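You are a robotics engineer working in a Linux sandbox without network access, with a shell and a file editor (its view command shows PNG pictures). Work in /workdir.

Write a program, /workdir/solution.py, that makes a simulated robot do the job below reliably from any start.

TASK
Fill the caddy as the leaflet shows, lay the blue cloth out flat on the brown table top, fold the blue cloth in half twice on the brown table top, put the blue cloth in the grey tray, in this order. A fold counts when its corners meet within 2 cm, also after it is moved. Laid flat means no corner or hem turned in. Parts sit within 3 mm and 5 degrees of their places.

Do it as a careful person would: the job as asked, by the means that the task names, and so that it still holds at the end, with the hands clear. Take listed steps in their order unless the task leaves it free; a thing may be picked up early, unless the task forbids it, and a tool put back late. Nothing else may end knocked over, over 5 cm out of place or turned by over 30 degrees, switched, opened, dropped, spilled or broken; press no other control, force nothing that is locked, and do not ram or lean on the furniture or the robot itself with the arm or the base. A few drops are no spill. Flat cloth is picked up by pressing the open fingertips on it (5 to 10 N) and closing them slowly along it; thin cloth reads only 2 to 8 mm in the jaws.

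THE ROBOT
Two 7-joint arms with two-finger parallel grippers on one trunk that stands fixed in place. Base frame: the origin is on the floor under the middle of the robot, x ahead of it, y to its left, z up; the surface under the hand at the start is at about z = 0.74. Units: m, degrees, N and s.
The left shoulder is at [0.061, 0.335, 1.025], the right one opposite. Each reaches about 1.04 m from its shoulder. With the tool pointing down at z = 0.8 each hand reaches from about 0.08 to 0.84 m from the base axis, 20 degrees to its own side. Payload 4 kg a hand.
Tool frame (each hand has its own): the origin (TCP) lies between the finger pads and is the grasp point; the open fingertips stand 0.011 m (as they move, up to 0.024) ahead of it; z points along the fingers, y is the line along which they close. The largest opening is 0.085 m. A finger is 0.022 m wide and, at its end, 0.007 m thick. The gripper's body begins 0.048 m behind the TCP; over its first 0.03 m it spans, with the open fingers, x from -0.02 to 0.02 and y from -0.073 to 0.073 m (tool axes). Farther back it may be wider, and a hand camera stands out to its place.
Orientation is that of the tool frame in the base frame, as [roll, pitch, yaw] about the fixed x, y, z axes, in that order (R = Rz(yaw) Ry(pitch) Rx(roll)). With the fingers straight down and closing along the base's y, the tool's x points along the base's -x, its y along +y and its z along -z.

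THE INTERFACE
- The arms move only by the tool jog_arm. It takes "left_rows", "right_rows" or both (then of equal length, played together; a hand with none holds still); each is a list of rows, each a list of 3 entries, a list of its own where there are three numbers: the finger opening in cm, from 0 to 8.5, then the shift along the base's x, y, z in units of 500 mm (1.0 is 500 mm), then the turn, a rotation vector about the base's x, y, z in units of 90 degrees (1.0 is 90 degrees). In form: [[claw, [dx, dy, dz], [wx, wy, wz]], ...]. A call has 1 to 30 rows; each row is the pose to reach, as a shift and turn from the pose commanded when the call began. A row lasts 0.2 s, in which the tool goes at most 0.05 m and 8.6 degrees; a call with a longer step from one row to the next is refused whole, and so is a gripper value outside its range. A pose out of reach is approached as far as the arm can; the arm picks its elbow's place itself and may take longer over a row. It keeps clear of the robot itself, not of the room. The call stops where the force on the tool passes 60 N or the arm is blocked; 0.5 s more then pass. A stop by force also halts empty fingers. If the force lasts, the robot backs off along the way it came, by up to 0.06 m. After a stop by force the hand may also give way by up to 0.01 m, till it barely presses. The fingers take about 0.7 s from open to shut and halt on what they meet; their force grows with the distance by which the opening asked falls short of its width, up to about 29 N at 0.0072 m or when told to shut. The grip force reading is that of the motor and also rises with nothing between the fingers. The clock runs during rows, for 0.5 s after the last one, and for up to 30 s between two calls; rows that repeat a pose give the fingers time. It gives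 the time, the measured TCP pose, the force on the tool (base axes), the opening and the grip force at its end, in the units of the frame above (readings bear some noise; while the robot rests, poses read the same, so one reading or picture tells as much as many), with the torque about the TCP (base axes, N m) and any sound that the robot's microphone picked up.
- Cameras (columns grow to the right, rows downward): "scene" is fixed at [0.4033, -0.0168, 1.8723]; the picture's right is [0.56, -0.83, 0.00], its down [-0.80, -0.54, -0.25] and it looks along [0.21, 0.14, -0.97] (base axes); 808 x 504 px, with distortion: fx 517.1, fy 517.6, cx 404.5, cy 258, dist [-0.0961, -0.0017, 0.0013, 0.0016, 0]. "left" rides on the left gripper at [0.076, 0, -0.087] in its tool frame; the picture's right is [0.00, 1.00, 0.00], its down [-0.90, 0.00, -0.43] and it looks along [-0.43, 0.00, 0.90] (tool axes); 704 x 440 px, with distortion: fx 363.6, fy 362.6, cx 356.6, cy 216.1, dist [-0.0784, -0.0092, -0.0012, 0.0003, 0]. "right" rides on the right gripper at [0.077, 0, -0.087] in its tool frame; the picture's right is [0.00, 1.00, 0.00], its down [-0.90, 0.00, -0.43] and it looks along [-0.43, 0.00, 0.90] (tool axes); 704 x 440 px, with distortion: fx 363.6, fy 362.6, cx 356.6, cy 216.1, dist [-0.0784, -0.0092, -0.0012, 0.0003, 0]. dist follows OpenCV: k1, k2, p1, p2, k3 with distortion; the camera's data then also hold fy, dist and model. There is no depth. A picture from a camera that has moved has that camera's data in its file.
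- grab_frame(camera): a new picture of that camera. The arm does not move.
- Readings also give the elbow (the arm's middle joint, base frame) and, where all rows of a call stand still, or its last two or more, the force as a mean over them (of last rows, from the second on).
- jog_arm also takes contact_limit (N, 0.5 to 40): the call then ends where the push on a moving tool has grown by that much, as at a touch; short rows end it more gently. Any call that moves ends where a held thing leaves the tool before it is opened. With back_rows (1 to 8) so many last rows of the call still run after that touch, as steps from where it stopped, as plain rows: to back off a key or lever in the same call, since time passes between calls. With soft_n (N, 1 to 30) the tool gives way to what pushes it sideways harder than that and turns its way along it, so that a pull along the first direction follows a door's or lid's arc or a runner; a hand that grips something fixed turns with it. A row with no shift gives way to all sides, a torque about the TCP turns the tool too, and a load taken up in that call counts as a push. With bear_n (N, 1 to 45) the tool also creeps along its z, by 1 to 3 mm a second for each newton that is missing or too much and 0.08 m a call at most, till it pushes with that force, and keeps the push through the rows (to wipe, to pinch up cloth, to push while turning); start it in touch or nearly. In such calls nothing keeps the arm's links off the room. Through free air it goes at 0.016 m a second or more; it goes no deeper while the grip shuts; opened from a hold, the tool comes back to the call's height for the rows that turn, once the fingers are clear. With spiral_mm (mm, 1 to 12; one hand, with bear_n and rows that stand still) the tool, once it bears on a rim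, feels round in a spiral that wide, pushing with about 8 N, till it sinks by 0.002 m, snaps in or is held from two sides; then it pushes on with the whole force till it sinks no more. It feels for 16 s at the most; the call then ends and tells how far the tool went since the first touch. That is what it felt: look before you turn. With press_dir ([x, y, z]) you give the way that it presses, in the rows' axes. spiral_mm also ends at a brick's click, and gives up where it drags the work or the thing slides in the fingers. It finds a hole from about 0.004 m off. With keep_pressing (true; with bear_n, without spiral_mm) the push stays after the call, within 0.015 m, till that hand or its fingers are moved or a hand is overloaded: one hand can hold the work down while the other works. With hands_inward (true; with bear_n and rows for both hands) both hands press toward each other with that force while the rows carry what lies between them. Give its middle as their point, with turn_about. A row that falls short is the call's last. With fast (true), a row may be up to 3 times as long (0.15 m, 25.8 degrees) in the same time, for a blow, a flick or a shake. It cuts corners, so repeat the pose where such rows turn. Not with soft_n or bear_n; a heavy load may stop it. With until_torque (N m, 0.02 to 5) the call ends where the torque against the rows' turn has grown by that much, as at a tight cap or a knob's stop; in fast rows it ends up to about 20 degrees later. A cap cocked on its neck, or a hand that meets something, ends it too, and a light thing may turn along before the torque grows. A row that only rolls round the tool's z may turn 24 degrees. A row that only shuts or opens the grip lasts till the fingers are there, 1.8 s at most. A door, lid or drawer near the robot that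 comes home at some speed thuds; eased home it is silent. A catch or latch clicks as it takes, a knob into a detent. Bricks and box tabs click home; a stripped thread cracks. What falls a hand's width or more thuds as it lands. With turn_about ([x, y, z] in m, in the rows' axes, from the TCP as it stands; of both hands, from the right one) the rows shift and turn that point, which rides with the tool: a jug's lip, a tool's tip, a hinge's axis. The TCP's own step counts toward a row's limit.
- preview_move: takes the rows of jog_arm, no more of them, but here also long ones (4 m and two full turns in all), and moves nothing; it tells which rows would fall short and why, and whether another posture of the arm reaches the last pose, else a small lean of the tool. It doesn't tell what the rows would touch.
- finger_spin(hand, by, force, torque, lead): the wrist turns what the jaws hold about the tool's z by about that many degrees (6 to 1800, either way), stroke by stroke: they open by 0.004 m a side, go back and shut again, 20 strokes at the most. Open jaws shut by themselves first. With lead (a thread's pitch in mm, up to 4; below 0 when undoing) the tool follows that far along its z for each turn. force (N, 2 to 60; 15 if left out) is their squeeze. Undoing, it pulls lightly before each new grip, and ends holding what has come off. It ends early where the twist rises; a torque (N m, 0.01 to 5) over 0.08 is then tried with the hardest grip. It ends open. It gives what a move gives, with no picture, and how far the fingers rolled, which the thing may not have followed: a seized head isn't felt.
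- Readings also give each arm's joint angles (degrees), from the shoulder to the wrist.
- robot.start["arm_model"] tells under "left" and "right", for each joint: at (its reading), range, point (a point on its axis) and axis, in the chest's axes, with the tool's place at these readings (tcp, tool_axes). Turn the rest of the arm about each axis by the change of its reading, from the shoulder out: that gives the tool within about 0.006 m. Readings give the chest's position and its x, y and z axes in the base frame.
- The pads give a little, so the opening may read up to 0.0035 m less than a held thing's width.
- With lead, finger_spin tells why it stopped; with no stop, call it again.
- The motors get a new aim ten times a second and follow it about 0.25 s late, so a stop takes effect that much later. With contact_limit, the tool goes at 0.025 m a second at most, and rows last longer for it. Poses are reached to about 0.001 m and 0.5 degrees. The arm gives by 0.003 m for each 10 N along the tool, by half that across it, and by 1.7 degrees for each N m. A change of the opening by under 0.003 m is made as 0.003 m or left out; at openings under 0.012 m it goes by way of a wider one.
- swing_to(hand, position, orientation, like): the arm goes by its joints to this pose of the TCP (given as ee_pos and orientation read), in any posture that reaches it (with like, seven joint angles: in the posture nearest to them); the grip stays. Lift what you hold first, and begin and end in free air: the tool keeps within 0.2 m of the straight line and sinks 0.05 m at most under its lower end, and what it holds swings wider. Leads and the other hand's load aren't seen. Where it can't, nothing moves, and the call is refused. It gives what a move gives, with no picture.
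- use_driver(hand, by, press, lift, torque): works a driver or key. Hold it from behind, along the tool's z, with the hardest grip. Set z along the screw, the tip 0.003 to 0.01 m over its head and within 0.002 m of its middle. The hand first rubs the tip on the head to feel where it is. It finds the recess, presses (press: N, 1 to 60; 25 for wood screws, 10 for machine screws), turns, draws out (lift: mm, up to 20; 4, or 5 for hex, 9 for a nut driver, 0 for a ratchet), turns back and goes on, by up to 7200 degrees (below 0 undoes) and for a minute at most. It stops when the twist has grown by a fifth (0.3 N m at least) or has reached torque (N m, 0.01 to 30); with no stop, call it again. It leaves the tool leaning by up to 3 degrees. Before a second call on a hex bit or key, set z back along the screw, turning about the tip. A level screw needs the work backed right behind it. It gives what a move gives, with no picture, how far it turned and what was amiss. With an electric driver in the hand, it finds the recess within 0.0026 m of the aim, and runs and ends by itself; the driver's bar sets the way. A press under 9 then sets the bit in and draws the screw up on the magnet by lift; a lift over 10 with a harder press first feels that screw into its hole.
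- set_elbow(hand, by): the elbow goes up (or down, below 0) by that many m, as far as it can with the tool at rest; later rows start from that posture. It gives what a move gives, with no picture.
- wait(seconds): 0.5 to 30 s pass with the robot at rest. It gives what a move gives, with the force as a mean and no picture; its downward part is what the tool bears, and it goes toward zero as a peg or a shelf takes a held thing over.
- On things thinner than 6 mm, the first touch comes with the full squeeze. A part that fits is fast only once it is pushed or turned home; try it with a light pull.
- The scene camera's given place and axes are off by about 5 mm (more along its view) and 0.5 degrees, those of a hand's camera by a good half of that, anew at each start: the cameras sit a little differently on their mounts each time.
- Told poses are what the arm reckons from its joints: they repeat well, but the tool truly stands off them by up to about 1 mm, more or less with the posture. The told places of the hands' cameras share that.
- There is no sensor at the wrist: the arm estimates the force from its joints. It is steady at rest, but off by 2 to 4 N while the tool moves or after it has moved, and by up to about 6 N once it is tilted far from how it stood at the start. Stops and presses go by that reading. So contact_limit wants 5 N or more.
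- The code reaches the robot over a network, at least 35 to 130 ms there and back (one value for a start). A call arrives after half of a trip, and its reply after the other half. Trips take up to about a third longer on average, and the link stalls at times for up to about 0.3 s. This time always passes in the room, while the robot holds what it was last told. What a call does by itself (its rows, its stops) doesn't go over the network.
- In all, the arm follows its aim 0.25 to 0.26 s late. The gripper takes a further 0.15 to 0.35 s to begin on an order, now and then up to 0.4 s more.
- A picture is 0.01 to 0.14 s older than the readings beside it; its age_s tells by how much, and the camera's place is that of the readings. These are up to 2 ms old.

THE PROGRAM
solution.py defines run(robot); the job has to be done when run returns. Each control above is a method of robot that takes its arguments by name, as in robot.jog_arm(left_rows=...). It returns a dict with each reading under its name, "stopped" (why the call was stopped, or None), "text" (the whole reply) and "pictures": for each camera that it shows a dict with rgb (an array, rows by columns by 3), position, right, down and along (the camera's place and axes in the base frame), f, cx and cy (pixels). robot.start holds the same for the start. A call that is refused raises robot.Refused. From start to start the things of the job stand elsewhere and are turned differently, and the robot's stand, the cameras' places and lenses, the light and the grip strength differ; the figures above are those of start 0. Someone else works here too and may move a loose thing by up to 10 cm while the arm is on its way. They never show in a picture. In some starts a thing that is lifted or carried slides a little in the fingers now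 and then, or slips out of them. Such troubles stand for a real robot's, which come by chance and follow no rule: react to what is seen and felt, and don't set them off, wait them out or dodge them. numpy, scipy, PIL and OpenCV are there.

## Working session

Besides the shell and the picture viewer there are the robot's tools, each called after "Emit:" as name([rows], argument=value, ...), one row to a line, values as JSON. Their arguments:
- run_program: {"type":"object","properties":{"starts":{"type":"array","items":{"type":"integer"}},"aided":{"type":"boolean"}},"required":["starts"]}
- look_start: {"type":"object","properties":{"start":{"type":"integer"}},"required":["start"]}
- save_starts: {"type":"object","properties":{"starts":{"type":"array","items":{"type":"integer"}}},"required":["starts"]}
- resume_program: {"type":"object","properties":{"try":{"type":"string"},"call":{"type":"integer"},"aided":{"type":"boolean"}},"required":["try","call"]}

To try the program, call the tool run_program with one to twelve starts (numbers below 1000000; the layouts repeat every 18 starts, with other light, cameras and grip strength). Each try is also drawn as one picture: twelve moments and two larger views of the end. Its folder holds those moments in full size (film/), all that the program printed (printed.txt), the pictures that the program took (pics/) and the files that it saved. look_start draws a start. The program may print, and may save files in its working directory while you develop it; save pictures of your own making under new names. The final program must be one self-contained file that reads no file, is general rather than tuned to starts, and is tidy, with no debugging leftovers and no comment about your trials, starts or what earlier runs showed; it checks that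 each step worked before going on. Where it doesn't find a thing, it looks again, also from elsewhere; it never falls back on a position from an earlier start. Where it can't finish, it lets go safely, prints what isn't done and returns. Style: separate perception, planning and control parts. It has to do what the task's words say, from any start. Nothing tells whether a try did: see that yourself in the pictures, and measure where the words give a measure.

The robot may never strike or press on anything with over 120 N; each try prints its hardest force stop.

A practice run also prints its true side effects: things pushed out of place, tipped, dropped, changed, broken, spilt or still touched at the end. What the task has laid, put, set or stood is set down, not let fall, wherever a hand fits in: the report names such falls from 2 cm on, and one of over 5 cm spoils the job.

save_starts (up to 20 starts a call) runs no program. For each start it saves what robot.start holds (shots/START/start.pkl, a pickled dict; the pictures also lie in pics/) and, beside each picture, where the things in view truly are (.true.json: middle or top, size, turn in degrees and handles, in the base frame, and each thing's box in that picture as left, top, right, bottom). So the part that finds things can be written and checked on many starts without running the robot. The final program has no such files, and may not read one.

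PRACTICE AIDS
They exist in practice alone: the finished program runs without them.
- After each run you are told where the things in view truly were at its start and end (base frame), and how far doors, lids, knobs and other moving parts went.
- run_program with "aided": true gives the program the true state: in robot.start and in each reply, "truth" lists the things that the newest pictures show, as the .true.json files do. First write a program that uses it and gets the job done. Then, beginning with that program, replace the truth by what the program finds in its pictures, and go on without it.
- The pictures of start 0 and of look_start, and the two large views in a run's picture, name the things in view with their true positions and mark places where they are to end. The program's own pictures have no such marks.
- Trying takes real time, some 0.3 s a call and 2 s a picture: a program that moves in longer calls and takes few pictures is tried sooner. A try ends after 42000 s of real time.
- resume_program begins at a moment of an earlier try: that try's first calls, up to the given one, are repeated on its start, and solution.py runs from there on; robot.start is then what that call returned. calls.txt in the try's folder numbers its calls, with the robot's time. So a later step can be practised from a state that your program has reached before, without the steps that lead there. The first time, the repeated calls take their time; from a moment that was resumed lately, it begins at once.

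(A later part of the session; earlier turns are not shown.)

```bash
cd /workdir; cat src/22_parts.py src/24_table.py src/26_cloth.py src/40_reach.py
```

```text
# ---------------------------------------------------------------- perception: the caddy and its parts

@dataclass(frozen=True)
class Part:
    """A round part. paint is the range of its hue and its least saturation; bands are its
    (low, high, radius, painted) stretches from the foot up; place is where the leaflet puts it,
    measured along the caddy from its middle, and hole is the radius of the hole there. squeeze (cm)
    is less for a part that gives; seam is the height of the lid's edge on one whose ends look alike."""
    name: str
    paint: tuple
    bands: tuple
    hold_at: float
    place: float
    hole: float
    squeeze: float = 0.8
    seam: float = 0.0

    @property
    def radius(self):
        return self.bands[0][2]

    @property
    def height(self):
        return self.bands[-1][1]


PARTS = (
    Part("screen cleaner", paint=(100, 160, 0.3), hold_at=0.058, place=-0.074, hole=0.018, squeeze=0.6,
         bands=((0.0015, 0.0168, 0.017, 1), (0.0168, 0.051, 0.017, 0), (0.051, 0.07, 0.017, 1), (0.08, 0.102, 0.01, 0))),
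    Part("dusting brush", paint=(-15, 12, 0.55), hold_at=0.047, place=-0.0262, hole=0.013,
         bands=((0.001, 0.051, 0.012, 1), (0.051, 0.058, 0.012, 0), (0.078, 0.085, 0.0135, 0))),
    Part("swab tube", paint=(37, 70, 0.56), hold_at=0.054, place=0.0176, hole=0.0155,
         bands=((0.002, 0.017, 0.0147, 1), (0.017, 0.0515, 0.0147, 0), (0.0515, 0.083, 0.0147, 1))),
    Part("putty tub", paint=(252, 315, 0.15), hold_at=0.047, place=0.0703, hole=0.021, seam=0.046,
         bands=((0.002, 0.0173, 0.0203, 1), (0.0173, 0.042, 0.0203, 0), (0.042, 0.058, 0.0203, 1))),
)
CADDY_SIZE = np.array([0.204, 0.056])
CADDY_TOP = TABLE + 0.03
CADDY_FLOOR = TABLE + 0.008


@dataclass(frozen=True, eq=False)
class Stance:
    """Where a part's foot is, and the way from it to its top."""
    foot: np.ndarray
    axis: np.ndarray = field(default_factory=lambda: UP)

    @property
    def upright(self):
        return self.axis[2] > 0.9


@dataclass(frozen=True)
class Grip:
    """How a part sits in the hand when it is upright: the hand's lean the way its camera looks,
    how far the part's axis lies ahead of the TCP, and the TCP's height over its foot."""
    tilt: float
    ahead: float
    height: float

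    def pose(self, foot, yaw):
        way = direction(yaw)
        return Pose(np.asarray(foot, float) + at(-self.ahead * way, self.height), yaw, tuple(self.tilt * way))

    def stance(self, pose):
        upright = self.pose(np.zeros(3), 0.0)
        turn = pose.rotation * upright.rotation.inv()
        return Stance(pose.pos - turn.apply(upright.pos), turn.apply(UP))


def paint_pixels(view, part):
    low, high, least = part.paint
    rgb = cv2.GaussianBlur(view.rgb, (0, 0), 0.8)
    hue = cv2.cvtColor(rgb, cv2.COLOR_RGB2HSV)[..., 0]
    off = np.abs((hue - (low + high) / 2 + 180) % 360 - 180) - (high - low) / 2
    return ramp(off, 2, -2) * ramp(np.ptp(rgb, axis=2) / (rgb.max(2) + 10), least - 0.05, least + 0.05)


def facing(view, feet, axes):
    """Across a part's axis: the way toward the camera, the way sideways, and how squarely it is seen."""
    toward = view.origin - feet - 0.04 * axes
    front = toward - np.sum(toward * axes, -1, keepdims=True) * axes
    length = np.maximum(np.linalg.norm(front, axis=-1, keepdims=True), 1e-6)
    return front / length, np.cross(axes, front / length), length[..., 0] / np.linalg.norm(toward, axis=-1)


def stance_scores(views, paints, part, feet, axes):
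    """For each stance: how much more paint shows on the part's painted bands than on its bare ones and beside it."""
    probes = [(h, r * math.cos(turn), r * math.sin(turn), painted) for low, high, r, painted in part.bands
              for h in np.linspace(low, high, 3 + round((high - low) / 0.012))[1:-1] for turn in (-0.7, 0, 0.7)]
    probes += [((low + high) / 2, 0, side * (r + 0.007), 0) for low, high, r, _ in part.bands for side in (-1, -1.2, 1, 1.2)]
    probes += [(-0.012, part.radius, side, 0) for side in (-0.005, 0, 0.005)]
    probes = np.array(probes)
    painted = probes[:, 3] > 0
    total, weight = np.zeros(len(feet)), np.full(len(feet), 0.1)
    for view, paint in zip(views, paints):
        front, side, squarely = facing(view, feet, axes)
        seen = view.seen(paint, feet[:, None] + probes[:, :3] @ np.stack([axes, front, side], 1))
        counts = squarely ** 2 * np.mean(~np.isnan(seen), 1) ** 2
        total += counts * (mean_of(seen[:, painted].T) - mean_of(seen[:, ~painted].T))
        weight += counts
    return total / (weight - 0.09)


def part_edges(part, stance, view):
    """Points on a part's outline and on the rims of its bands, with the edges' directions."""
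    front, side, _ = facing(view, stance.foot, stance.axis)
    toward = view.origin - stance.foot
    points, tangents = [], []
    for low, high, radius, _ in part.bands:
        graze = math.acos(min(1.0, radius / max(toward @ front, 1e-6)))
        for height in np.linspace(low + 0.003, high - 0.003, round((high - low) / 0.004)):
            points += [[height, radius * math.cos(graze), way * radius * math.sin(graze)] for way in (-1, 1)]
            tangents += [[1, 0, 0]] * 2
    rims = [(low, radius, np.linspace(-1.1, 1.1, 14)) for low, _, radius, _ in part.bands if radius == part.radius]
    for height, radius, turns in rims + [(*part.bands[-1][1:3], np.linspace(-3.05, 3.05, 32))]:
        points += [[height, radius * math.cos(turn), radius * math.sin(turn)] for turn in turns]
        tangents += [[0, -math.sin(turn), math.cos(turn)] for turn in turns]
    frame = np.array([stance.axis, front, side])
    return stance.foot + np.array(points) @ frame, np.array(tangents) @ frame


def find_part(views, part, grid):
    """The stance, upright or lying, of the part on the table within this raster, or None."""
    paints = [paint_pixels(view, part) for view in views]
    hazes = [cv2.GaussianBlur(paint, (0, 0), 7) for paint in paints]
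    middle = np.mean(max((band[:2] for band in part.bands if band[3]), key=lambda band: band[1] - band[0]))
    feet, axes = [], []
    for height, ways in ((middle, [UP]), (part.radius, [at(direction(yaw), 0) for yaw in range(0, 360, 15)])):
        centres = grid.level(TABLE + height)
        votes = mean_of(np.array([view.seen(haze, centres) for view, haze in zip(views, hazes)])).ravel()
        likely = centres.reshape(-1, 3)[np.argsort(-votes)[:min(1500 if len(ways) == 1 else 500, np.sum(votes > 0.04))]]
        feet += [foot for axis in ways for foot in likely - middle * axis]
        axes += [axis for axis in ways for _ in likely]
    if not feet:
        return None
    feet, axes = np.array(feet), np.array(axes)
    scores = stance_scores(views, paints, part, feet, axes) + 0.12 * axes[:, 2]
    best = int(np.argmax(scores))
    return Stance(feet[best], axes[best]) if scores[best] > 0.55 else None


def refine_part(views, part, stance):
    """The stance fitted to the part's edges, and how well it fits."""
    def stance_of(values):
        return Stance(at(values, stance.foot[2]), stance.axis if stance.upright else at(direction(values[2]), 0))

    start = [*stance.foot[:2], bearing(stance.axis)]
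    values, share = fit_edges(views, [edge_image(view) for view in views],
                              lambda trial, view: part_edges(part, stance_of(trial), view), start, [0.004, 0.004, 8], (7, 4, 2))
    return stance_of(values), share


def right_way_round(view, part, stance):
    """A lying stance, or its reverse if the lid's seam shows at the other end."""
    def seam_depth(trial):
        front, side, _ = facing(view, trial.foot, trial.axis)
        line = trial.foot + (part.seam + np.arange(-0.004, 0.0045, 0.00025))[:, None] * trial.axis
        light = np.log(view.rgb.sum(2) + 10)
        profile = np.mean([view.sample(light, line + part.radius * (front * math.cos(turn) + side * math.sin(turn)))
                           for turn in np.linspace(-0.9, 0.9, 25)], 0)
        return np.max(np.minimum(profile[:-10], profile[10:]) - profile[5:-5])

    if stance.upright or not part.seam:
        return stance
    return max(stance, Stance(stance.foot + part.height * stance.axis, -stance.axis), key=seam_depth)


def slide_of(view, part, stance):
    """How far a held part has slid down along its axis from this stance, and how well its paint then matches."""
    front, side, _ = facing(view, stance.foot, stance.axis)
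    top = min(max(high for _, high, _, painted in part.bands if painted) + 0.008, part.height - 0.012)
    heights, slides = np.arange(-0.006, top, 0.0005), np.arange(-0.01, 0.03, 0.0005)
    expected = np.any([(heights > low) & (heights < high) for low, high, _, painted in part.bands if painted], 0)
    line = (heights - slides[:, None])[..., None] * stance.axis + stance.foot
    paint = paint_pixels(view, part)
    seen = np.median([view.sample(paint, line + part.radius * (front * math.cos(turn) + side * math.sin(turn)))
                      for turn in np.linspace(-0.5, 0.5, 7)], 0)
    match = 1 - np.abs(seen - expected).mean(1)
    return float(slides[np.argmax(match)]), float(match.max())


def covered_by(view, standing):
    """The pixels that these (part, stance) pairs may hide."""
    mask = np.zeros(view.gripper.shape, np.uint8)
    for part, stance in standing:
        points, _ = part_edges(part, stance, view)
        if view.shows(points, -200).all():
            cv2.fillConvexPoly(mask, cv2.convexHull(np.int32(view.project(points))), 1)
    return ndimage.binary_dilation(mask, iterations=4)


def refine_caddy(views, guess, standing=()):
    ring = np.array([direction(turn) for turn in range(0, 360, 10)])
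    sides = box_edges(CADDY_SIZE, (30, 10))
    edges = (np.vstack([sides[0], *([part.place, 0] + part.hole * ring for part in PARTS)]),
             np.vstack([sides[1], *[ring[:, ::-1] * [-1, 1]] * len(PARTS)]))
    return fit_flat(views, [edge_image(view, covered_by(view, standing)) for view in views], edges, CADDY_TOP, guess)


def find_caddy(views, grid, standing=(), like=None):
    """The caddy within this raster, or None. like is a yaw that it is known to be near."""
    def pattern(x, y):
        outside = np.maximum(np.abs(x) - CADDY_SIZE[0] / 2, np.abs(y) - CADDY_SIZE[1] / 2)
        in_hole = np.any([np.hypot(x - part.place, y) < part.hole for part in PARTS], 0)
        return np.where(outside < 0, np.where(in_hole, -1, 1), np.where(outside < 0.012, -1, 0))

    tan = [np.minimum(ramp(v.tones[..., 0] + 2 * v.tones[..., 2], 0.2, 0.5), ramp(v.tones[..., 0], 0, 0.2)) for v in views]
    evidence = mean_of(np.array([2 * view.seen(image, grid.level(CADDY_TOP)) - 1 for view, image in zip(views, tan)]))
    score, xy, yaw = best_match(grid, evidence, pattern, 0.125, range(0, 180, 3))
    yaws = (yaw, yaw + 180) if like is None else (nearest_angle(yaw, like, 180),)
    caddy, share = max((refine_caddy(views, Placed(xy, turn), standing) for turn in yaws), key=lambda fit: fit[1])
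    return caddy if score > 0.2 and share > 0.55 else None
# ---------------------------------------------------------------- perception: the table and the tray

TABLE_GRID = Grid([0.2, -0.66], [1.0, 0.78], 0.003)
TRAY = 0.215                # the tray's side
TRAY_FLOOR, TRAY_RIM = TABLE + 0.004, TABLE + 0.024


def bare_pixels(view):
    """Where the picture shows the brown top, whose sheen changes slowly from place to place."""
    def brownish(tones, limits):
        return np.all(np.abs(tones - [-0.05, 0, 0]) < limits, 2)

    bare = brownish(view.tones, [0.4, 0.09, 0.13])
    for _ in range(3):
        weight = cv2.blur(np.float32(bare), (61, 61))[..., None]
        sheen = cv2.blur(view.tones * bare[..., None], (61, 61)) / (weight + 0.02) * [0.5, 1, 1]
        bare = brownish(view.tones - sheen, [0.4, 0.075, 0.11]) & brownish(view.tones, [0.52, 0.165, 0.24])
    return bare


def bare_table(views, grid, z=TABLE):
    """1 where any view sees the bare top, -1 where none does, and 0 where none looks."""
    seen = np.array([view.seen(bare_pixels(view), grid.level(z)) for view in views])
    return np.where((seen > 0.5).any(0), 1, np.where(np.isnan(seen).all(0), 0, -1))


def near_edge(bare, grid):
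    """The x at which the table begins."""
    ahead = np.abs(grid.xy[0, :, 1]) < 0.45
    share = ndimage.minimum_filter1d((bare[:, ahead] > 0).mean(1), 9, origin=-4)
    return float(grid.xy[np.argmax(share > 0.62), 0, 0])


def find_tray(views, grid):
    """The tray within this raster, or None. It hides a square of the table, and is grey."""
    def pattern(x, y):
        outside = np.maximum(np.abs(x), np.abs(y)) - TRAY / 2
        return np.where(outside < 0, outside > -0.025, np.where(outside < 0.02, -1, 0))

    grey = mean_of(np.array([view.seen((np.abs(view.tones[..., 1] + view.tones[..., 2] + 0.5) < 0.4), grid.level(TRAY_FLOOR))
                             for view in views]))
    evidence = -bare_table(views, grid, TRAY_RIM - 0.002)
    evidence = np.where(evidence > 0, ndimage.maximum_filter(grey, 9) > 0.5, evidence)
    score, xy, yaw = best_match(grid, evidence, pattern, 0.18, range(-45, 45, 2))
    return Placed(xy, yaw) if score > 0.66 else None
# ---------------------------------------------------------------- perception: the cloth

def blueness(view):
    red, blue = (cv2.GaussianBlur(view.rgb[..., k], (0, 0), 0.7) for k in (0, 2))
    return (blue - red) / (blue + red + 24)


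def cloth_pixels(view):
    """1 on cloth, its grey sheen included."""
    tint = blueness(view)
    blue = (tint > 0.24) & (view.rgb[..., 1] > 1.15 * view.rgb[..., 0])
    blue = ndimage.binary_opening(blue, iterations=1)
    blue = ndimage.binary_dilation(blue, iterations=5, mask=tint > 0.05)
    return ndimage.binary_fill_holes(blue).astype(np.float32)


@dataclass(frozen=True, eq=False)
class Tip:
    """A point of the cloth's outline, the way into the cloth from it, and the angle there."""
    xy: np.ndarray
    inward: np.ndarray
    angle: float


class Cloth:
    """The cloth's outline from above, counter-clockwise in steps of a millimetre."""

    def __init__(self, outline, whole):
        self.outline, self.whole = outline, whole
        moments = cv2.moments(outline.astype(np.float32) * 1000)
        self.area = abs(moments["m00"]) / 1e6
        self.middle = np.array([moments["m10"], moments["m01"]]) / moments["m00"] / 1000

    def wedges(self, span):
        ahead, behind = (np.roll(self.outline, k, 0) - self.outline for k in (-span, span))
        first = np.arctan2(ahead[:, 1], ahead[:, 0])
        angle = (np.arctan2(behind[:, 1], behind[:, 0]) - first) % (2 * np.pi)
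        return np.degrees(angle), np.degrees(first + angle / 2)

    @cached_property
    def tips(self):
        (near, _), (wide, inward) = self.wedges(12), self.wedges(28)
        angle = (near + wide) / 2
        sharpest = (angle == ndimage.minimum_filter1d(angle, 31, mode="wrap")) & (angle < 148)
        return [Tip(self.outline[i], direction(inward[i]), angle[i]) for i in np.flatnonzero(sharpest)]

    @cached_property
    def box(self):
        """The corners of the smallest rectangle round it, counter-clockwise."""
        corners = cv2.boxPoints(cv2.minAreaRect(self.outline.astype(np.float32) * 1000)).astype(float) / 1000
        return np.array(sorted(corners, key=lambda c: bearing(c - self.middle)))


def find_cloth(views, near, reach=0.27):
    """The cloth round this place, as far as all views agree on it at some height."""
    grid = Grid(np.subtract(near, reach), np.add(near, reach), 0.001)
    images = [cloth_pixels(view) for view in views]
    covered = np.zeros(grid.shape, bool)
    for z in TABLE + np.array([0.002, 0.007, 0.012, 0.018, 0.025, 0.033]):
        seen = np.array([view.seen(image, grid.level(z)) for view, image in zip(views, images)])
        if z < TABLE + 0.005:
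            unseen = np.isnan(seen).all(0)
            covered |= (seen >= 0.5).any(0) & ~(seen < 0.5).any(0)
        else:
            covered |= ((seen >= 0.5).sum(0) >= 2) & ~(seen < 0.5).any(0)
    covered = largest_patch(covered)
    if covered.sum() * grid.pitch ** 2 < 0.004:
        return None
    whole = not (ndimage.binary_dilation(covered, iterations=3) & ~ndimage.binary_erosion(~unseen)).any()
    return Cloth(grid.outline(covered), whole)


# ---------------------------------------------------------------- planning: reach and clearance

# Balls (tool frame, radius) that wrap the knuckles, the camera, the gripper's body and the wrist.
HAND_BALLS = np.array([[0, -0.04, -0.04, 0.022], [0, 0.04, -0.04, 0.022], [0.08, -0.028, -0.1, 0.024],
                       [0.08, 0.028, -0.1, 0.024], [0, 0, -0.1, 0.046], [0, 0, -0.2, 0.048], [0, 0, -0.3, 0.052]])


def free_yaw(hand, xy):
    """The yaw at which the last wrist joint stands in the middle of its range."""
    return bearing(np.asarray(xy)[:2] - SHOULDER[hand][:2]) - 180.0


def reach_margin(hand, pose):
    """Roughly how far (m) the pose lies inside what the arm can do with its elbow up and ahead."""
    along = pose.rotation.apply([0, 0, 1.0])
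    wrist = pose.pos - HAND_LENGTH * along - SHOULDER[hand]
    span = norm(wrist)
    if not 0.26 < span < 0.71:
        return min(span - 0.26, 0.71 - span)
    out = wrist / span
    up = unit(np.array([0, 0, 1.0]) - out[2] * out)
    ahead = (UPPER_ARM ** 2 - FOREARM ** 2 + span ** 2) / (2 * span)
    elbow = ahead * out + math.sqrt(UPPER_ARM ** 2 - ahead ** 2) * up
    bend = math.degrees(math.acos(np.clip(unit(wrist - elbow) @ along, -1, 1)))
    return min(span - 0.26, 0.71 - span, (112 - bend) * 0.003, elbow[:2] @ unit(wrist[:2]) - 0.09)


def within_reach(hand, pose):
    """The pose, leant away from the shoulder or toward it as far as the arm needs."""
    outward = unit(pose.xy - SHOULDER[hand][:2])
    best = (-math.inf, pose)
    for extra in sorted(range(-24, 42), key=abs):
        leant = replace(pose, lean=tuple(np.add(pose.lean, extra * outward)))
        margin = reach_margin(hand, leant)
        if margin > 0:
            return leant
        best = max(best, (margin, leant), key=lambda option: option[0])
    return best[1]


def tool_pose(hand, pos, yaw, period=360.0):
    """Fingers down at pos, with the yaw nearest to the one asked that the wrist can take."""
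    middle = free_yaw(hand, pos)
    yaw = np.clip(nearest_angle(yaw, middle, period), middle - WRIST_TURN, middle + WRIST_TURN)
    return within_reach(hand, Pose(np.array(pos, float), float(yaw)))


def hand_balls(pose):
    return pose.pos + pose.rotation.apply(HAND_BALLS[:, :3]), HAND_BALLS[:, 3]


def gap_between_hands(one, other):
    (a, radii), (b, _) = hand_balls(one), hand_balls(other)
    return float((np.linalg.norm(a[:, None] - b, axis=2) - radii[:, None] - radii).min())


def gap_to_posts(pose, jaws, posts):
    """How near the hand comes to upright posts (x, y, radius, top)."""
    if not len(posts):
        return math.inf
    posts = np.asarray(posts, float)
    fingers = np.array([[0, side * (jaws / 200 + 0.005), z] for side in (-1, 1) for z in (0.01, -0.015)])
    knuckles = np.array([[0, side * (jaws / 200 + 0.012), -0.04] for side in (-1, 1)])
    centres = pose.pos + pose.rotation.apply(np.vstack([fingers, knuckles, HAND_BALLS[:, :3]]))
    radii = np.r_[[0.012] * 4, [0.02] * 2, HAND_BALLS[:, 3]]
    beside = np.linalg.norm(centres[:, None, :2] - posts[:, :2], axis=2) - posts[:, 2]
    above = np.maximum(centres[:, 2:] - posts[:, 3], 0)
    return float((np.hypot(np.maximum(beside, 0), above) - radii[:, None]).min())
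```

```bash
cd /workdir; cat src/44_plan_table.py src/46_plan_cloth.py src/60_control.py src/82_tray_job.py src/86_cloth_job.py
```

```text
# ---------------------------------------------------------------- planning: room on the table

SURVEYS = ((0.53, (0.56, 0.34, 0.12)), (0.45, (0.14, 0.3, 0.46, 0.62)), (0.62, (0.52, 0.38, 0.24, 0.12)))
RESTING = {h: tool_pose(h, [0.45, 0.38 * SIDE[h], 1.05], -180 + 60 * SIDE[h]) for h in HANDS}
WORK_DEPTH = 0.345


@dataclass(frozen=True)
class WorkArea:
    """The bare stretch of table on which the cloth is worked."""
    near: float
    right: float
    left: float

    def middle_y(self, width):
        low, high = self.right + width / 2 + 0.045, self.left - width / 2 - 0.12
        return float(np.clip(0.0, low, high)) if low < high else (2 * low + high) / 3


def obstacles(bare, grid, caddy, tray, cloth):
    """The cells that are not free, once the tray and the cloth are left out."""
    taken = (bare < 1) & (np.abs(tray.local(grid.xy)).max(2) > TRAY / 2 + 0.022)
    under_cloth = np.zeros(grid.shape, np.uint8)
    cv2.fillPoly(under_cloth, [np.int32((cloth.outline - grid.low) / grid.pitch)[:, ::-1]], 1)
    taken &= ndimage.distance_transform_edt(under_cloth == 0) * grid.pitch > 0.03
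    labels, _ = ndimage.label(taken)
    taken &= np.bincount(labels.ravel())[labels] >= 7
    return taken | np.all(np.abs(caddy.local(grid.xy)) < CADDY_SIZE / 2, 2)


def plan_work_area(taken, grid, edge):
    """The widest free strip along the table's near edge."""
    near = max(edge + 0.022, 0.33)
    x, y = grid.xy[:, 0, 0], grid.xy[0, :, 1]
    free = largest_patch(~taken[(x > near + 0.005) & (x < near + CLOTH + 0.03)].any(0))
    return WorkArea(near, float(y[free].min()), float(y[free].max()))


def plan_parking(taken, grid, area, tray):
    """A place for the tray beyond the work area, with the most room round it and near its own."""
    x = area.near + WORK_DEPTH + TRAY / 2
    room = ndimage.distance_transform_cdt(~taken, "chessboard")[round((x - grid.low[0]) / grid.pitch)] * grid.pitch
    y = grid.xy[0, :, 1]
    return Placed(np.array([x, y[np.argmax(np.minimum(room, TRAY / 2 + 0.04) - 0.15 * np.abs(y - tray.xy[1]))]]), 0.0)


def free_spot(bare, grid, near, room=0.075):
    """A bare place with this much room round it, as close to near as there is one."""
    clearance = np.minimum(ndimage.distance_transform_edt(bare > 0) * grid.pitch, room)
    best = np.argmax(clearance - 0.1 * np.linalg.norm(grid.xy - near, axis=2))
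    return grid.xy.reshape(-1, 2)[best]


def rim_pose(tray):
    """The right hand astride the middle of the tray's near rim."""
    return tool_pose("right", at(tray.point([-TRAY / 2 + 0.002, 0]), TRAY_RIM + 0.009), tray.yaw - 270)


def tray_view_poses(tray):
    x = min(tray.xy[0] - 0.04, 0.62)
    return [tool_pose("right", [x, tray.xy[1] + aside, 1.07], yaw) for aside, yaw in ((0.1, -90), (-0.1, -270))]


# ---------------------------------------------------------------- planning: the cloth

HANG = TABLE + CLOTH + 0.015        # TCP height at which the cloth hangs free from two corners


@dataclass(frozen=True)
class Hold:
    """Both hands on the cloth: where they pinch, how they are then turned from the line between
    them, and on which side of that line (1 or -1, seen along x once it runs along y) its edge lies."""
    pinches: dict
    twists: dict
    outward: float
    cost: float


def pair_poses(hold, middle, width, z, line=90.0):
    """The hands on either side of middle; line is the bearing from the right hand to the left."""
    return {h: tool_pose(h, at(middle + SIDE[h] * width / 2 * direction(line), z), line + hold.twists[h]) for h in HANDS}


def pinch_spot(tip, inset):
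    """Far enough in from the tip that there is cloth under both fingers."""
    narrow = 0.026 / math.tan(math.radians(min(tip.angle, 90) / 2)) - 0.011
    return tip.xy + tip.inward * float(np.clip(narrow, inset, max(inset, 0.034)))


def plan_hold(tips, cloth_middle, posts, inset=0.019):
    """The best way to take these two tips, one in each hand, or None."""
    holds = []
    for (left, right), flips in itertools.product(itertools.permutations(tips), itertools.product((0, 180), repeat=2)):
        line = nearest_angle(bearing(left.xy - right.xy), 90)
        if abs(line - 90) > 115:
            continue
        outward = 1.0 if (left.xy - cloth_middle) @ direction(line - 90) > 0 else -1.0
        pinches, twists, cost = {}, {}, abs(line - 90) / 180
        for hand, tip, flip in zip(HANDS, (left, right), flips):
            yaw = bearing(tip.inward) + flip
            pinches[hand] = tool_pose(hand, at(pinch_spot(tip, inset), TOUCH), yaw)
            twists[hand] = bearing([-outward, -SIDE[hand]]) + flip - 90
            laid = tool_pose(hand, at(cloth_middle * [1, 0] + [0, SIDE[hand] * 0.12 - 0.05], TOUCH), 90 + twists[hand])
            askew = abs(nearest_angle(pinches[hand].yaw - yaw, 0))
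            wrung = abs(laid.yaw - (pinches[hand].yaw + 90 - line)) + abs(nearest_angle(laid.yaw - 90 - twists[hand], 0))
            cost += askew / 30 + (wrung / 100) ** 2 + flip / 1800
        if gap_between_hands(*pinches.values()) > 0.012 and all(gap_to_posts(p, 4, posts) > 0.006 for p in pinches.values()):
            holds.append(Hold(pinches, twists, outward, cost))
    return min(holds, key=lambda hold: hold.cost, default=None)


def plan_spreading(cloth, posts, let_go, tried):
    """The hold most likely to have two neighbouring corners. let_go is where the hands last left
    the cloth: what hung lowest from them is more likely a corner. tried are pinches that failed."""
    options = []
    for pair in itertools.combinations(cloth.tips, 2):
        apart = norm(pair[0].xy - pair[1].xy)
        if not 0.11 < apart < CLOTH + 0.02:
            continue
        cost = 4 * (CLOTH - apart)
        for tip in pair:
            cost += max(0.0, tip.angle - 92) / 25 + max(0.0, tip.angle - 60) / 150
            cost += 0.5 * any(norm(tip.xy - xy) < 0.05 for xy in let_go)
            cost += 0.6 * sum(norm(tip.xy - xy) < 0.045 for xy in tried)
        hold = plan_hold(pair, cloth.middle, posts)
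        if hold:
            options.append((cost + 0.4 * hold.cost, hold))
    return min(options, key=lambda option: option[0], default=(0, None))[1]


def carrying_path(hold, start, middle, width, z, line=90.0):
    """From the hands' poses straight up, then across and round with the cloth hanging between them."""
    span = start["left"].xy - start["right"].xy
    first_middle, first_line = start["right"].xy + span / 2, nearest_angle(bearing(span), line)
    end = pair_poses(hold, middle, width, z, line)
    path = {h: [] for h in HANDS}
    for share, height in ((0, 0.45), (0.05, 0.8), (0.3, 1), (0.55, 1), (0.8, 1), (1, 1)):
        centre = first_middle + share * (middle - first_middle)
        half = (norm(span) - 0.006 + share * (width - norm(span) + 0.006)) / 2
        for h in HANDS:
            xy = centre + SIDE[h] * half * direction(first_line + share * (line - first_line))
            yaw = start[h].yaw + share * (end[h].yaw - start[h].yaw)
            path[h].append(within_reach(h, Pose(at(xy, TOUCH + height * (z - TOUCH)), yaw)))
    return path


def paths_through(hold, stations, width, line=90.0):
    """Both hands' waypoints for a list of (middle, z)."""
    poses = [pair_poses(hold, middle, width, z, line) for middle, z in stations]
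    return {h: [p[h] for p in poses] for h in HANDS}


def laying_stations(end, way, length):
    """Down and along, so that a cloth of this length trails out flat behind the hands."""
    top = TABLE + length
    return [(end - way * back, z) for back, z in
            ((length + 0.045, top + 0.015), (length + 0.005, top - 0.015), (0.04, TOUCH + 0.028), (0, TOUCH + 0.01))]


def cloth_view_poses(xy):
    return {h: tool_pose(h, at([xy[0], xy[1] + SIDE[h] * 0.13], 1.06), -90 * SIDE[h]) for h in HANDS}


# ---------------------------------------------------------------- control

class Arms:
    """Moves both arms along poses and keeps their latest readings."""

    def __init__(self, robot):
        self.robot = robot
        self.reading = robot.start
        self.jaws = {h: min(OPEN, 100 * self.opening(h)) if self.opening(h) > 0.012 else 0.0 for h in HANDS}

    def pose(self, hand):
        pos = self.reading[hand + "_ee_pos"]
        rotation = Rotation.from_euler("xyz", self.reading[hand + "_orientation"], degrees=True)
        last_joint = self.reading[hand + "_joint angles"][6]
        return pose_of(pos, rotation, free_yaw(hand, pos) + (last_joint if hand == "right" else -last_joint))

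    def opening(self, hand):
        return self.reading[hand + "_opening"]

    def holds(self, hand):
        return self.opening(hand) - self.jaws[hand] / 100 > 0.0011

    def force(self, hand):
        return np.array(self.reading[hand + "_force"])

    def jog(self, rows, **options):
        """One call; rows gives each hand's (pose, jaws) row by row. Returns why it stopped."""
        arguments = {}
        for hand, steps in rows.items():
            now = self.pose(hand)
            back = now.rotation.inv()
            arguments[hand + "_rows"] = [[float(jaws), ((pose.pos - now.pos) / 0.5).tolist(),
                                          ((pose.rotation * back).as_rotvec(degrees=True) / 90).tolist()]
                                         for pose, jaws in steps]
            self.jaws[hand] = steps[-1][1]
        self.reading = self.robot.jog_arm(**arguments, **options)
        return self.reading["stopped"]

    def follow(self, paths, jaws=None, step=0.04, turn=8.0, hold=0, **options):
        """Takes the hands through their waypoints in step with each other. Returns why it stopped."""
        jaws = {h: self.jaws[h] if jaws is None else jaws for h in paths}
        legs = max(map(len, paths.values()))
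        paths = {h: [self.pose(h), *p] + [p[-1]] * (legs - len(p)) for h, p in paths.items()}
        rows = {h: [] for h in paths}
        for i in range(legs):
            count = max(math.ceil(max(norm(p[i + 1].pos - p[i].pos) / step, p[i].turn_to(p[i + 1]) / turn, 1e-6))
                        for p in paths.values())
            for h, p in paths.items():
                rows[h] += [p[i].toward(p[i + 1], (k + 1) / count) for k in range(count)]
        rows = {h: r + r[-1:] * hold for h, r in rows.items()}
        total, done = max(map(len, rows.values())), 0
        while done < total:
            end = min(total, done + 30)
            for h, r in rows.items():
                now = self.pose(h)
                end = next((k for k in range(done + 1, end) if now.turn_to(r[k]) > 170), end)
            stopped = self.jog({h: [(p, jaws[h]) for p in r[done:end]] for h, r in rows.items()}, **options)
            if stopped:
                return stopped
            for h, r in rows.items():
                if norm(r[end - 1].pos - self.pose(h).pos) > 0.012 or r[end - 1].turn_to(self.pose(h)) > 5:
                    return f"the {h} arm fell short"
            done = end
        return None

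    def go(self, paths, **options):
        """As follow, for moves that have to arrive."""
        stopped = self.follow(paths, **options)
        if stopped:
            raise Trouble(stopped)

    def set_jaws(self, hands, jaws):
        self.jog({h: [(self.pose(h), jaws)] for h in hands})

    def travel(self, goals, jaws=None, over=0.0):
        """A quick move through free air, first up to the height over."""
        paths = {}
        for h, goal in goals.items():
            here = self.pose(h)
            z = max(over, min(here.pos[2], goal.pos[2]))
            rise = replace(here, pos=at(here.xy, max(z, here.pos[2])))
            arrive = replace(goal, pos=at(goal.xy, max(z, goal.pos[2])))
            paths[h] = [rise, within_reach(h, replace(rise.toward(arrive, 0.5), lean=(0, 0))), arrive, goal]
        self.go(paths, jaws=jaws, step=0.08, turn=20, fast=True, hold=1)

    def let_go(self):
        """Sets down whatever the hands hold, and lifts them clear."""
        for hand in HANDS:
            if self.holds(hand):
                self.follow({hand: [self.pose(hand).at_height(TOUCH)]}, step=0.02, contact_limit=6)
            if self.pose(hand).pos[2] < 0.89:
                self.set_jaws([hand], min(OPEN, max(self.jaws[hand], 100 * self.opening(hand) + 1.0, 3.0)))
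                self.follow({hand: [self.pose(hand).at_height(0.9)]})
        self.set_jaws(HANDS, OPEN)

    def lower(self, hand, pose, step=0.004):
        """Moves gently toward the pose till something is touched. Returns how far above it the hand stopped."""
        stopped = self.follow({hand: [pose]}, step=step, contact_limit=5.5)
        if stopped and "left the tool" in stopped:
            raise Trouble(stopped)
        return self.pose(hand).pos[2] - pose.pos[2]

    def bear(self, openings, push):
        """Presses the fingertips down while each hand goes through its openings."""
        # A hair's shift from row to row keeps the rows from waiting for the fingers.
        rows = {h: [(self.pose(h).shifted([0.00015 * (k % 2)]), jaws) for k, jaws in enumerate(steps)]
                for h, steps in openings.items()}
        self.jog(rows, bear_n=push)

    def pinch(self, poses, jaws, push=8.0):
        """From just above, presses the open fingertips on the cloth and closes them along it."""
        self.follow({h: [pose.at_height(TOUCH + 0.003)] for h, pose in poses.items()}, step=0.015)
        self.bear({h: [self.jaws[h], self.jaws[h], self.jaws[h] * 0.55, 0.0] for h in poses}, push)
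        self.go({h: [self.pose(h).shifted([0, 0, 0.015])] for h in poses})

    def unpinch(self, hands, jaws=4.0, push=6.0):
        """Sets the pinched cloth down and smooths the pinch out by opening the fingers on it."""
        self.follow({h: [self.pose(h).at_height(TOUCH + 0.003)] for h in hands}, step=0.012)
        self.bear({h: [0.0, 0.0, 0.0, jaws / 2, jaws] for h in hands}, push)
        self.go({h: [self.pose(h).shifted([0, 0, 0.05])] for h in hands}, step=0.025)


class Eyes:
    """Takes pictures with the hands' cameras."""

    def __init__(self, arms):
        self.arms = arms
        self.mounts = {h: None for h in HANDS}

    def picture(self, hand):
        return self.arms.robot.grab_frame(camera=hand)["pictures"][hand]

    def view(self, hand, picture):
        mount = self.mounts[hand]
        return View(picture, np.zeros(6) if mount is None else mount, self.arms.opening(hand))

    def look(self, hand):
        return self.view(hand, self.picture(hand))

    def survey(self, hands=HANDS, attempt=0):
        """Views of the whole table from high up; each attempt looks from elsewhere.
        The first one with open fingers also finds how the cameras sit."""
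        x, ys = SURVEYS[attempt % len(SURVEYS)]
        pictures = {h: [] for h in hands}
        for y in ys:
            self.arms.travel({h: tool_pose(h, [x, SIDE[h] * y, 1.07], -90 * SIDE[h]) for h in hands}, over=1.04)
            for h in hands:
                pictures[h].append(self.picture(h))
        for h in hands:
            if self.mounts[h] is None and self.arms.jaws[h] == OPEN:
                self.mounts[h] = find_mount(pictures[h], self.arms.pose(h), self.arms.opening(h))
        return [self.view(h, picture) for h in hands for picture in pictures[h]]

    def search(self, what, find, hands=HANDS, views=None):
        """What find makes of a survey, looking again from elsewhere till it finds something."""
        for attempt in range(len(SURVEYS)):
            found = find(self.survey(hands, attempt) if attempt or not views else views)
            if found is not None:
                return found
        raise Trouble(f"the {what} is not to be seen")


# ---------------------------------------------------------------- the job: the tray

class TrayWork:
    """Slides the tray by its near rim: out of the cloth's way, and back to its own place."""

    def __init__(self, arms, eyes, views):
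        self.arms, self.eyes = arms, eyes
        self.home = self.place = eyes.search("tray", lambda seen: find_tray(seen, TABLE_GRID), views=views)

    def look(self):
        grid = Grid(self.place.xy - 0.3, self.place.xy + 0.3, 0.002)
        views = []
        for pose in tray_view_poses(self.place):
            self.arms.travel({"right": pose}, OPEN, over=0.95)
            views.append(self.eyes.look("right"))
        self.place = find_tray(views, grid) or self.eyes.search("tray", lambda seen: find_tray(seen, TABLE_GRID))

    def is_at(self, goal):
        return norm(self.place.xy - goal.xy) < 0.015 and abs(nearest_angle(self.place.yaw - goal.yaw, 0, 90)) < 6

    def slide_to(self, goal):
        self.arms.travel({"left": RESTING["left"]}, over=0.95)
        for _ in range(4):
            self.look()
            if self.is_at(goal):
                return
            start = rim_pose(self.place)
            end = rim_pose(Placed(goal.xy, nearest_angle(goal.yaw, self.place.yaw, 90)))
            self.arms.travel({"right": start.at_height(0.82)}, 3.2, over=0.9)
            if not self.arms.follow({"right": [start]}, step=0.015, contact_limit=8):
                self.arms.set_jaws(["right"], 0.0)
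                if self.arms.opening("right") > 0.0012:
                    self.arms.follow({"right": [end]}, step=0.025, turn=4)
                    self.place = goal
                self.arms.set_jaws(["right"], 2.0)
            self.arms.go({"right": [self.arms.pose("right").at_height(0.84)]})
        raise Trouble("the tray won't slide to its place")


# ---------------------------------------------------------------- the job: the cloth

class ClothWork:
    def __init__(self, arms, eyes, area, posts, whereabouts):
        self.arms, self.eyes, self.area, self.posts = arms, eyes, area, posts
        self.whereabouts = np.asarray(whereabouts, float)

    def look(self):
        for _ in range(3):
            self.arms.travel(cloth_view_poses(self.whereabouts), OPEN, over=0.9)
            cloth = find_cloth([self.eyes.look(h) for h in HANDS], self.whereabouts)
            if cloth is None:
                raise Trouble("the cloth is not in sight")
            self.whereabouts = cloth.middle
            if cloth.whole:
                break
        return cloth

    def held(self):
        return [h for h in HANDS if self.arms.opening(h) > 0.0011]

    def spacing(self):
        return norm(self.arms.pose("left").xy - self.arms.pose("right").xy)

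    def take(self, hold, jaws=3.8):
        self.arms.travel({h: p.at_height(0.815) for h, p in hold.pinches.items()}, jaws, over=0.89)
        self.arms.pinch(hold.pinches, jaws)
        return self.held()

    def stretch(self, most=0.41):
        """Draws the hands apart till the cloth between them is taut. Returns their spacing, eased."""
        here = {h: self.arms.pose(h) for h in HANDS}
        line, room = unit(here["left"].xy - here["right"].xy), most - self.spacing()
        self.arms.follow({h: [p.shifted(SIDE[h] * room / 2 * line)] for h, p in here.items()}, step=0.01, contact_limit=5)
        return self.spacing() - 0.012

    def spread_once(self, hold):
        way = np.array([hold.outward, 0.0])
        end_x = self.area.near + CLOTH / 2 + hold.outward * (CLOTH / 2 - 0.015)
        hang = laying_stations(np.array([end_x, self.area.middle_y(CLOTH)]), way, CLOTH)[0]
        start = {h: self.arms.pose(h) for h in HANDS}
        self.arms.go(carrying_path(hold, start, hang[0], max(0.17, self.spacing() - 0.015), hang[1]), step=0.04)
        width = self.stretch()
        end = np.array([end_x, self.area.middle_y(width + 0.03)])
        self.arms.go(paths_through(hold, laying_stations(end, way, CLOTH), width), step=0.03)
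        self.arms.unpinch(HANDS)
        self.whereabouts = end - way * CLOTH / 2
        return [self.arms.pose(h).xy for h in HANDS]
```

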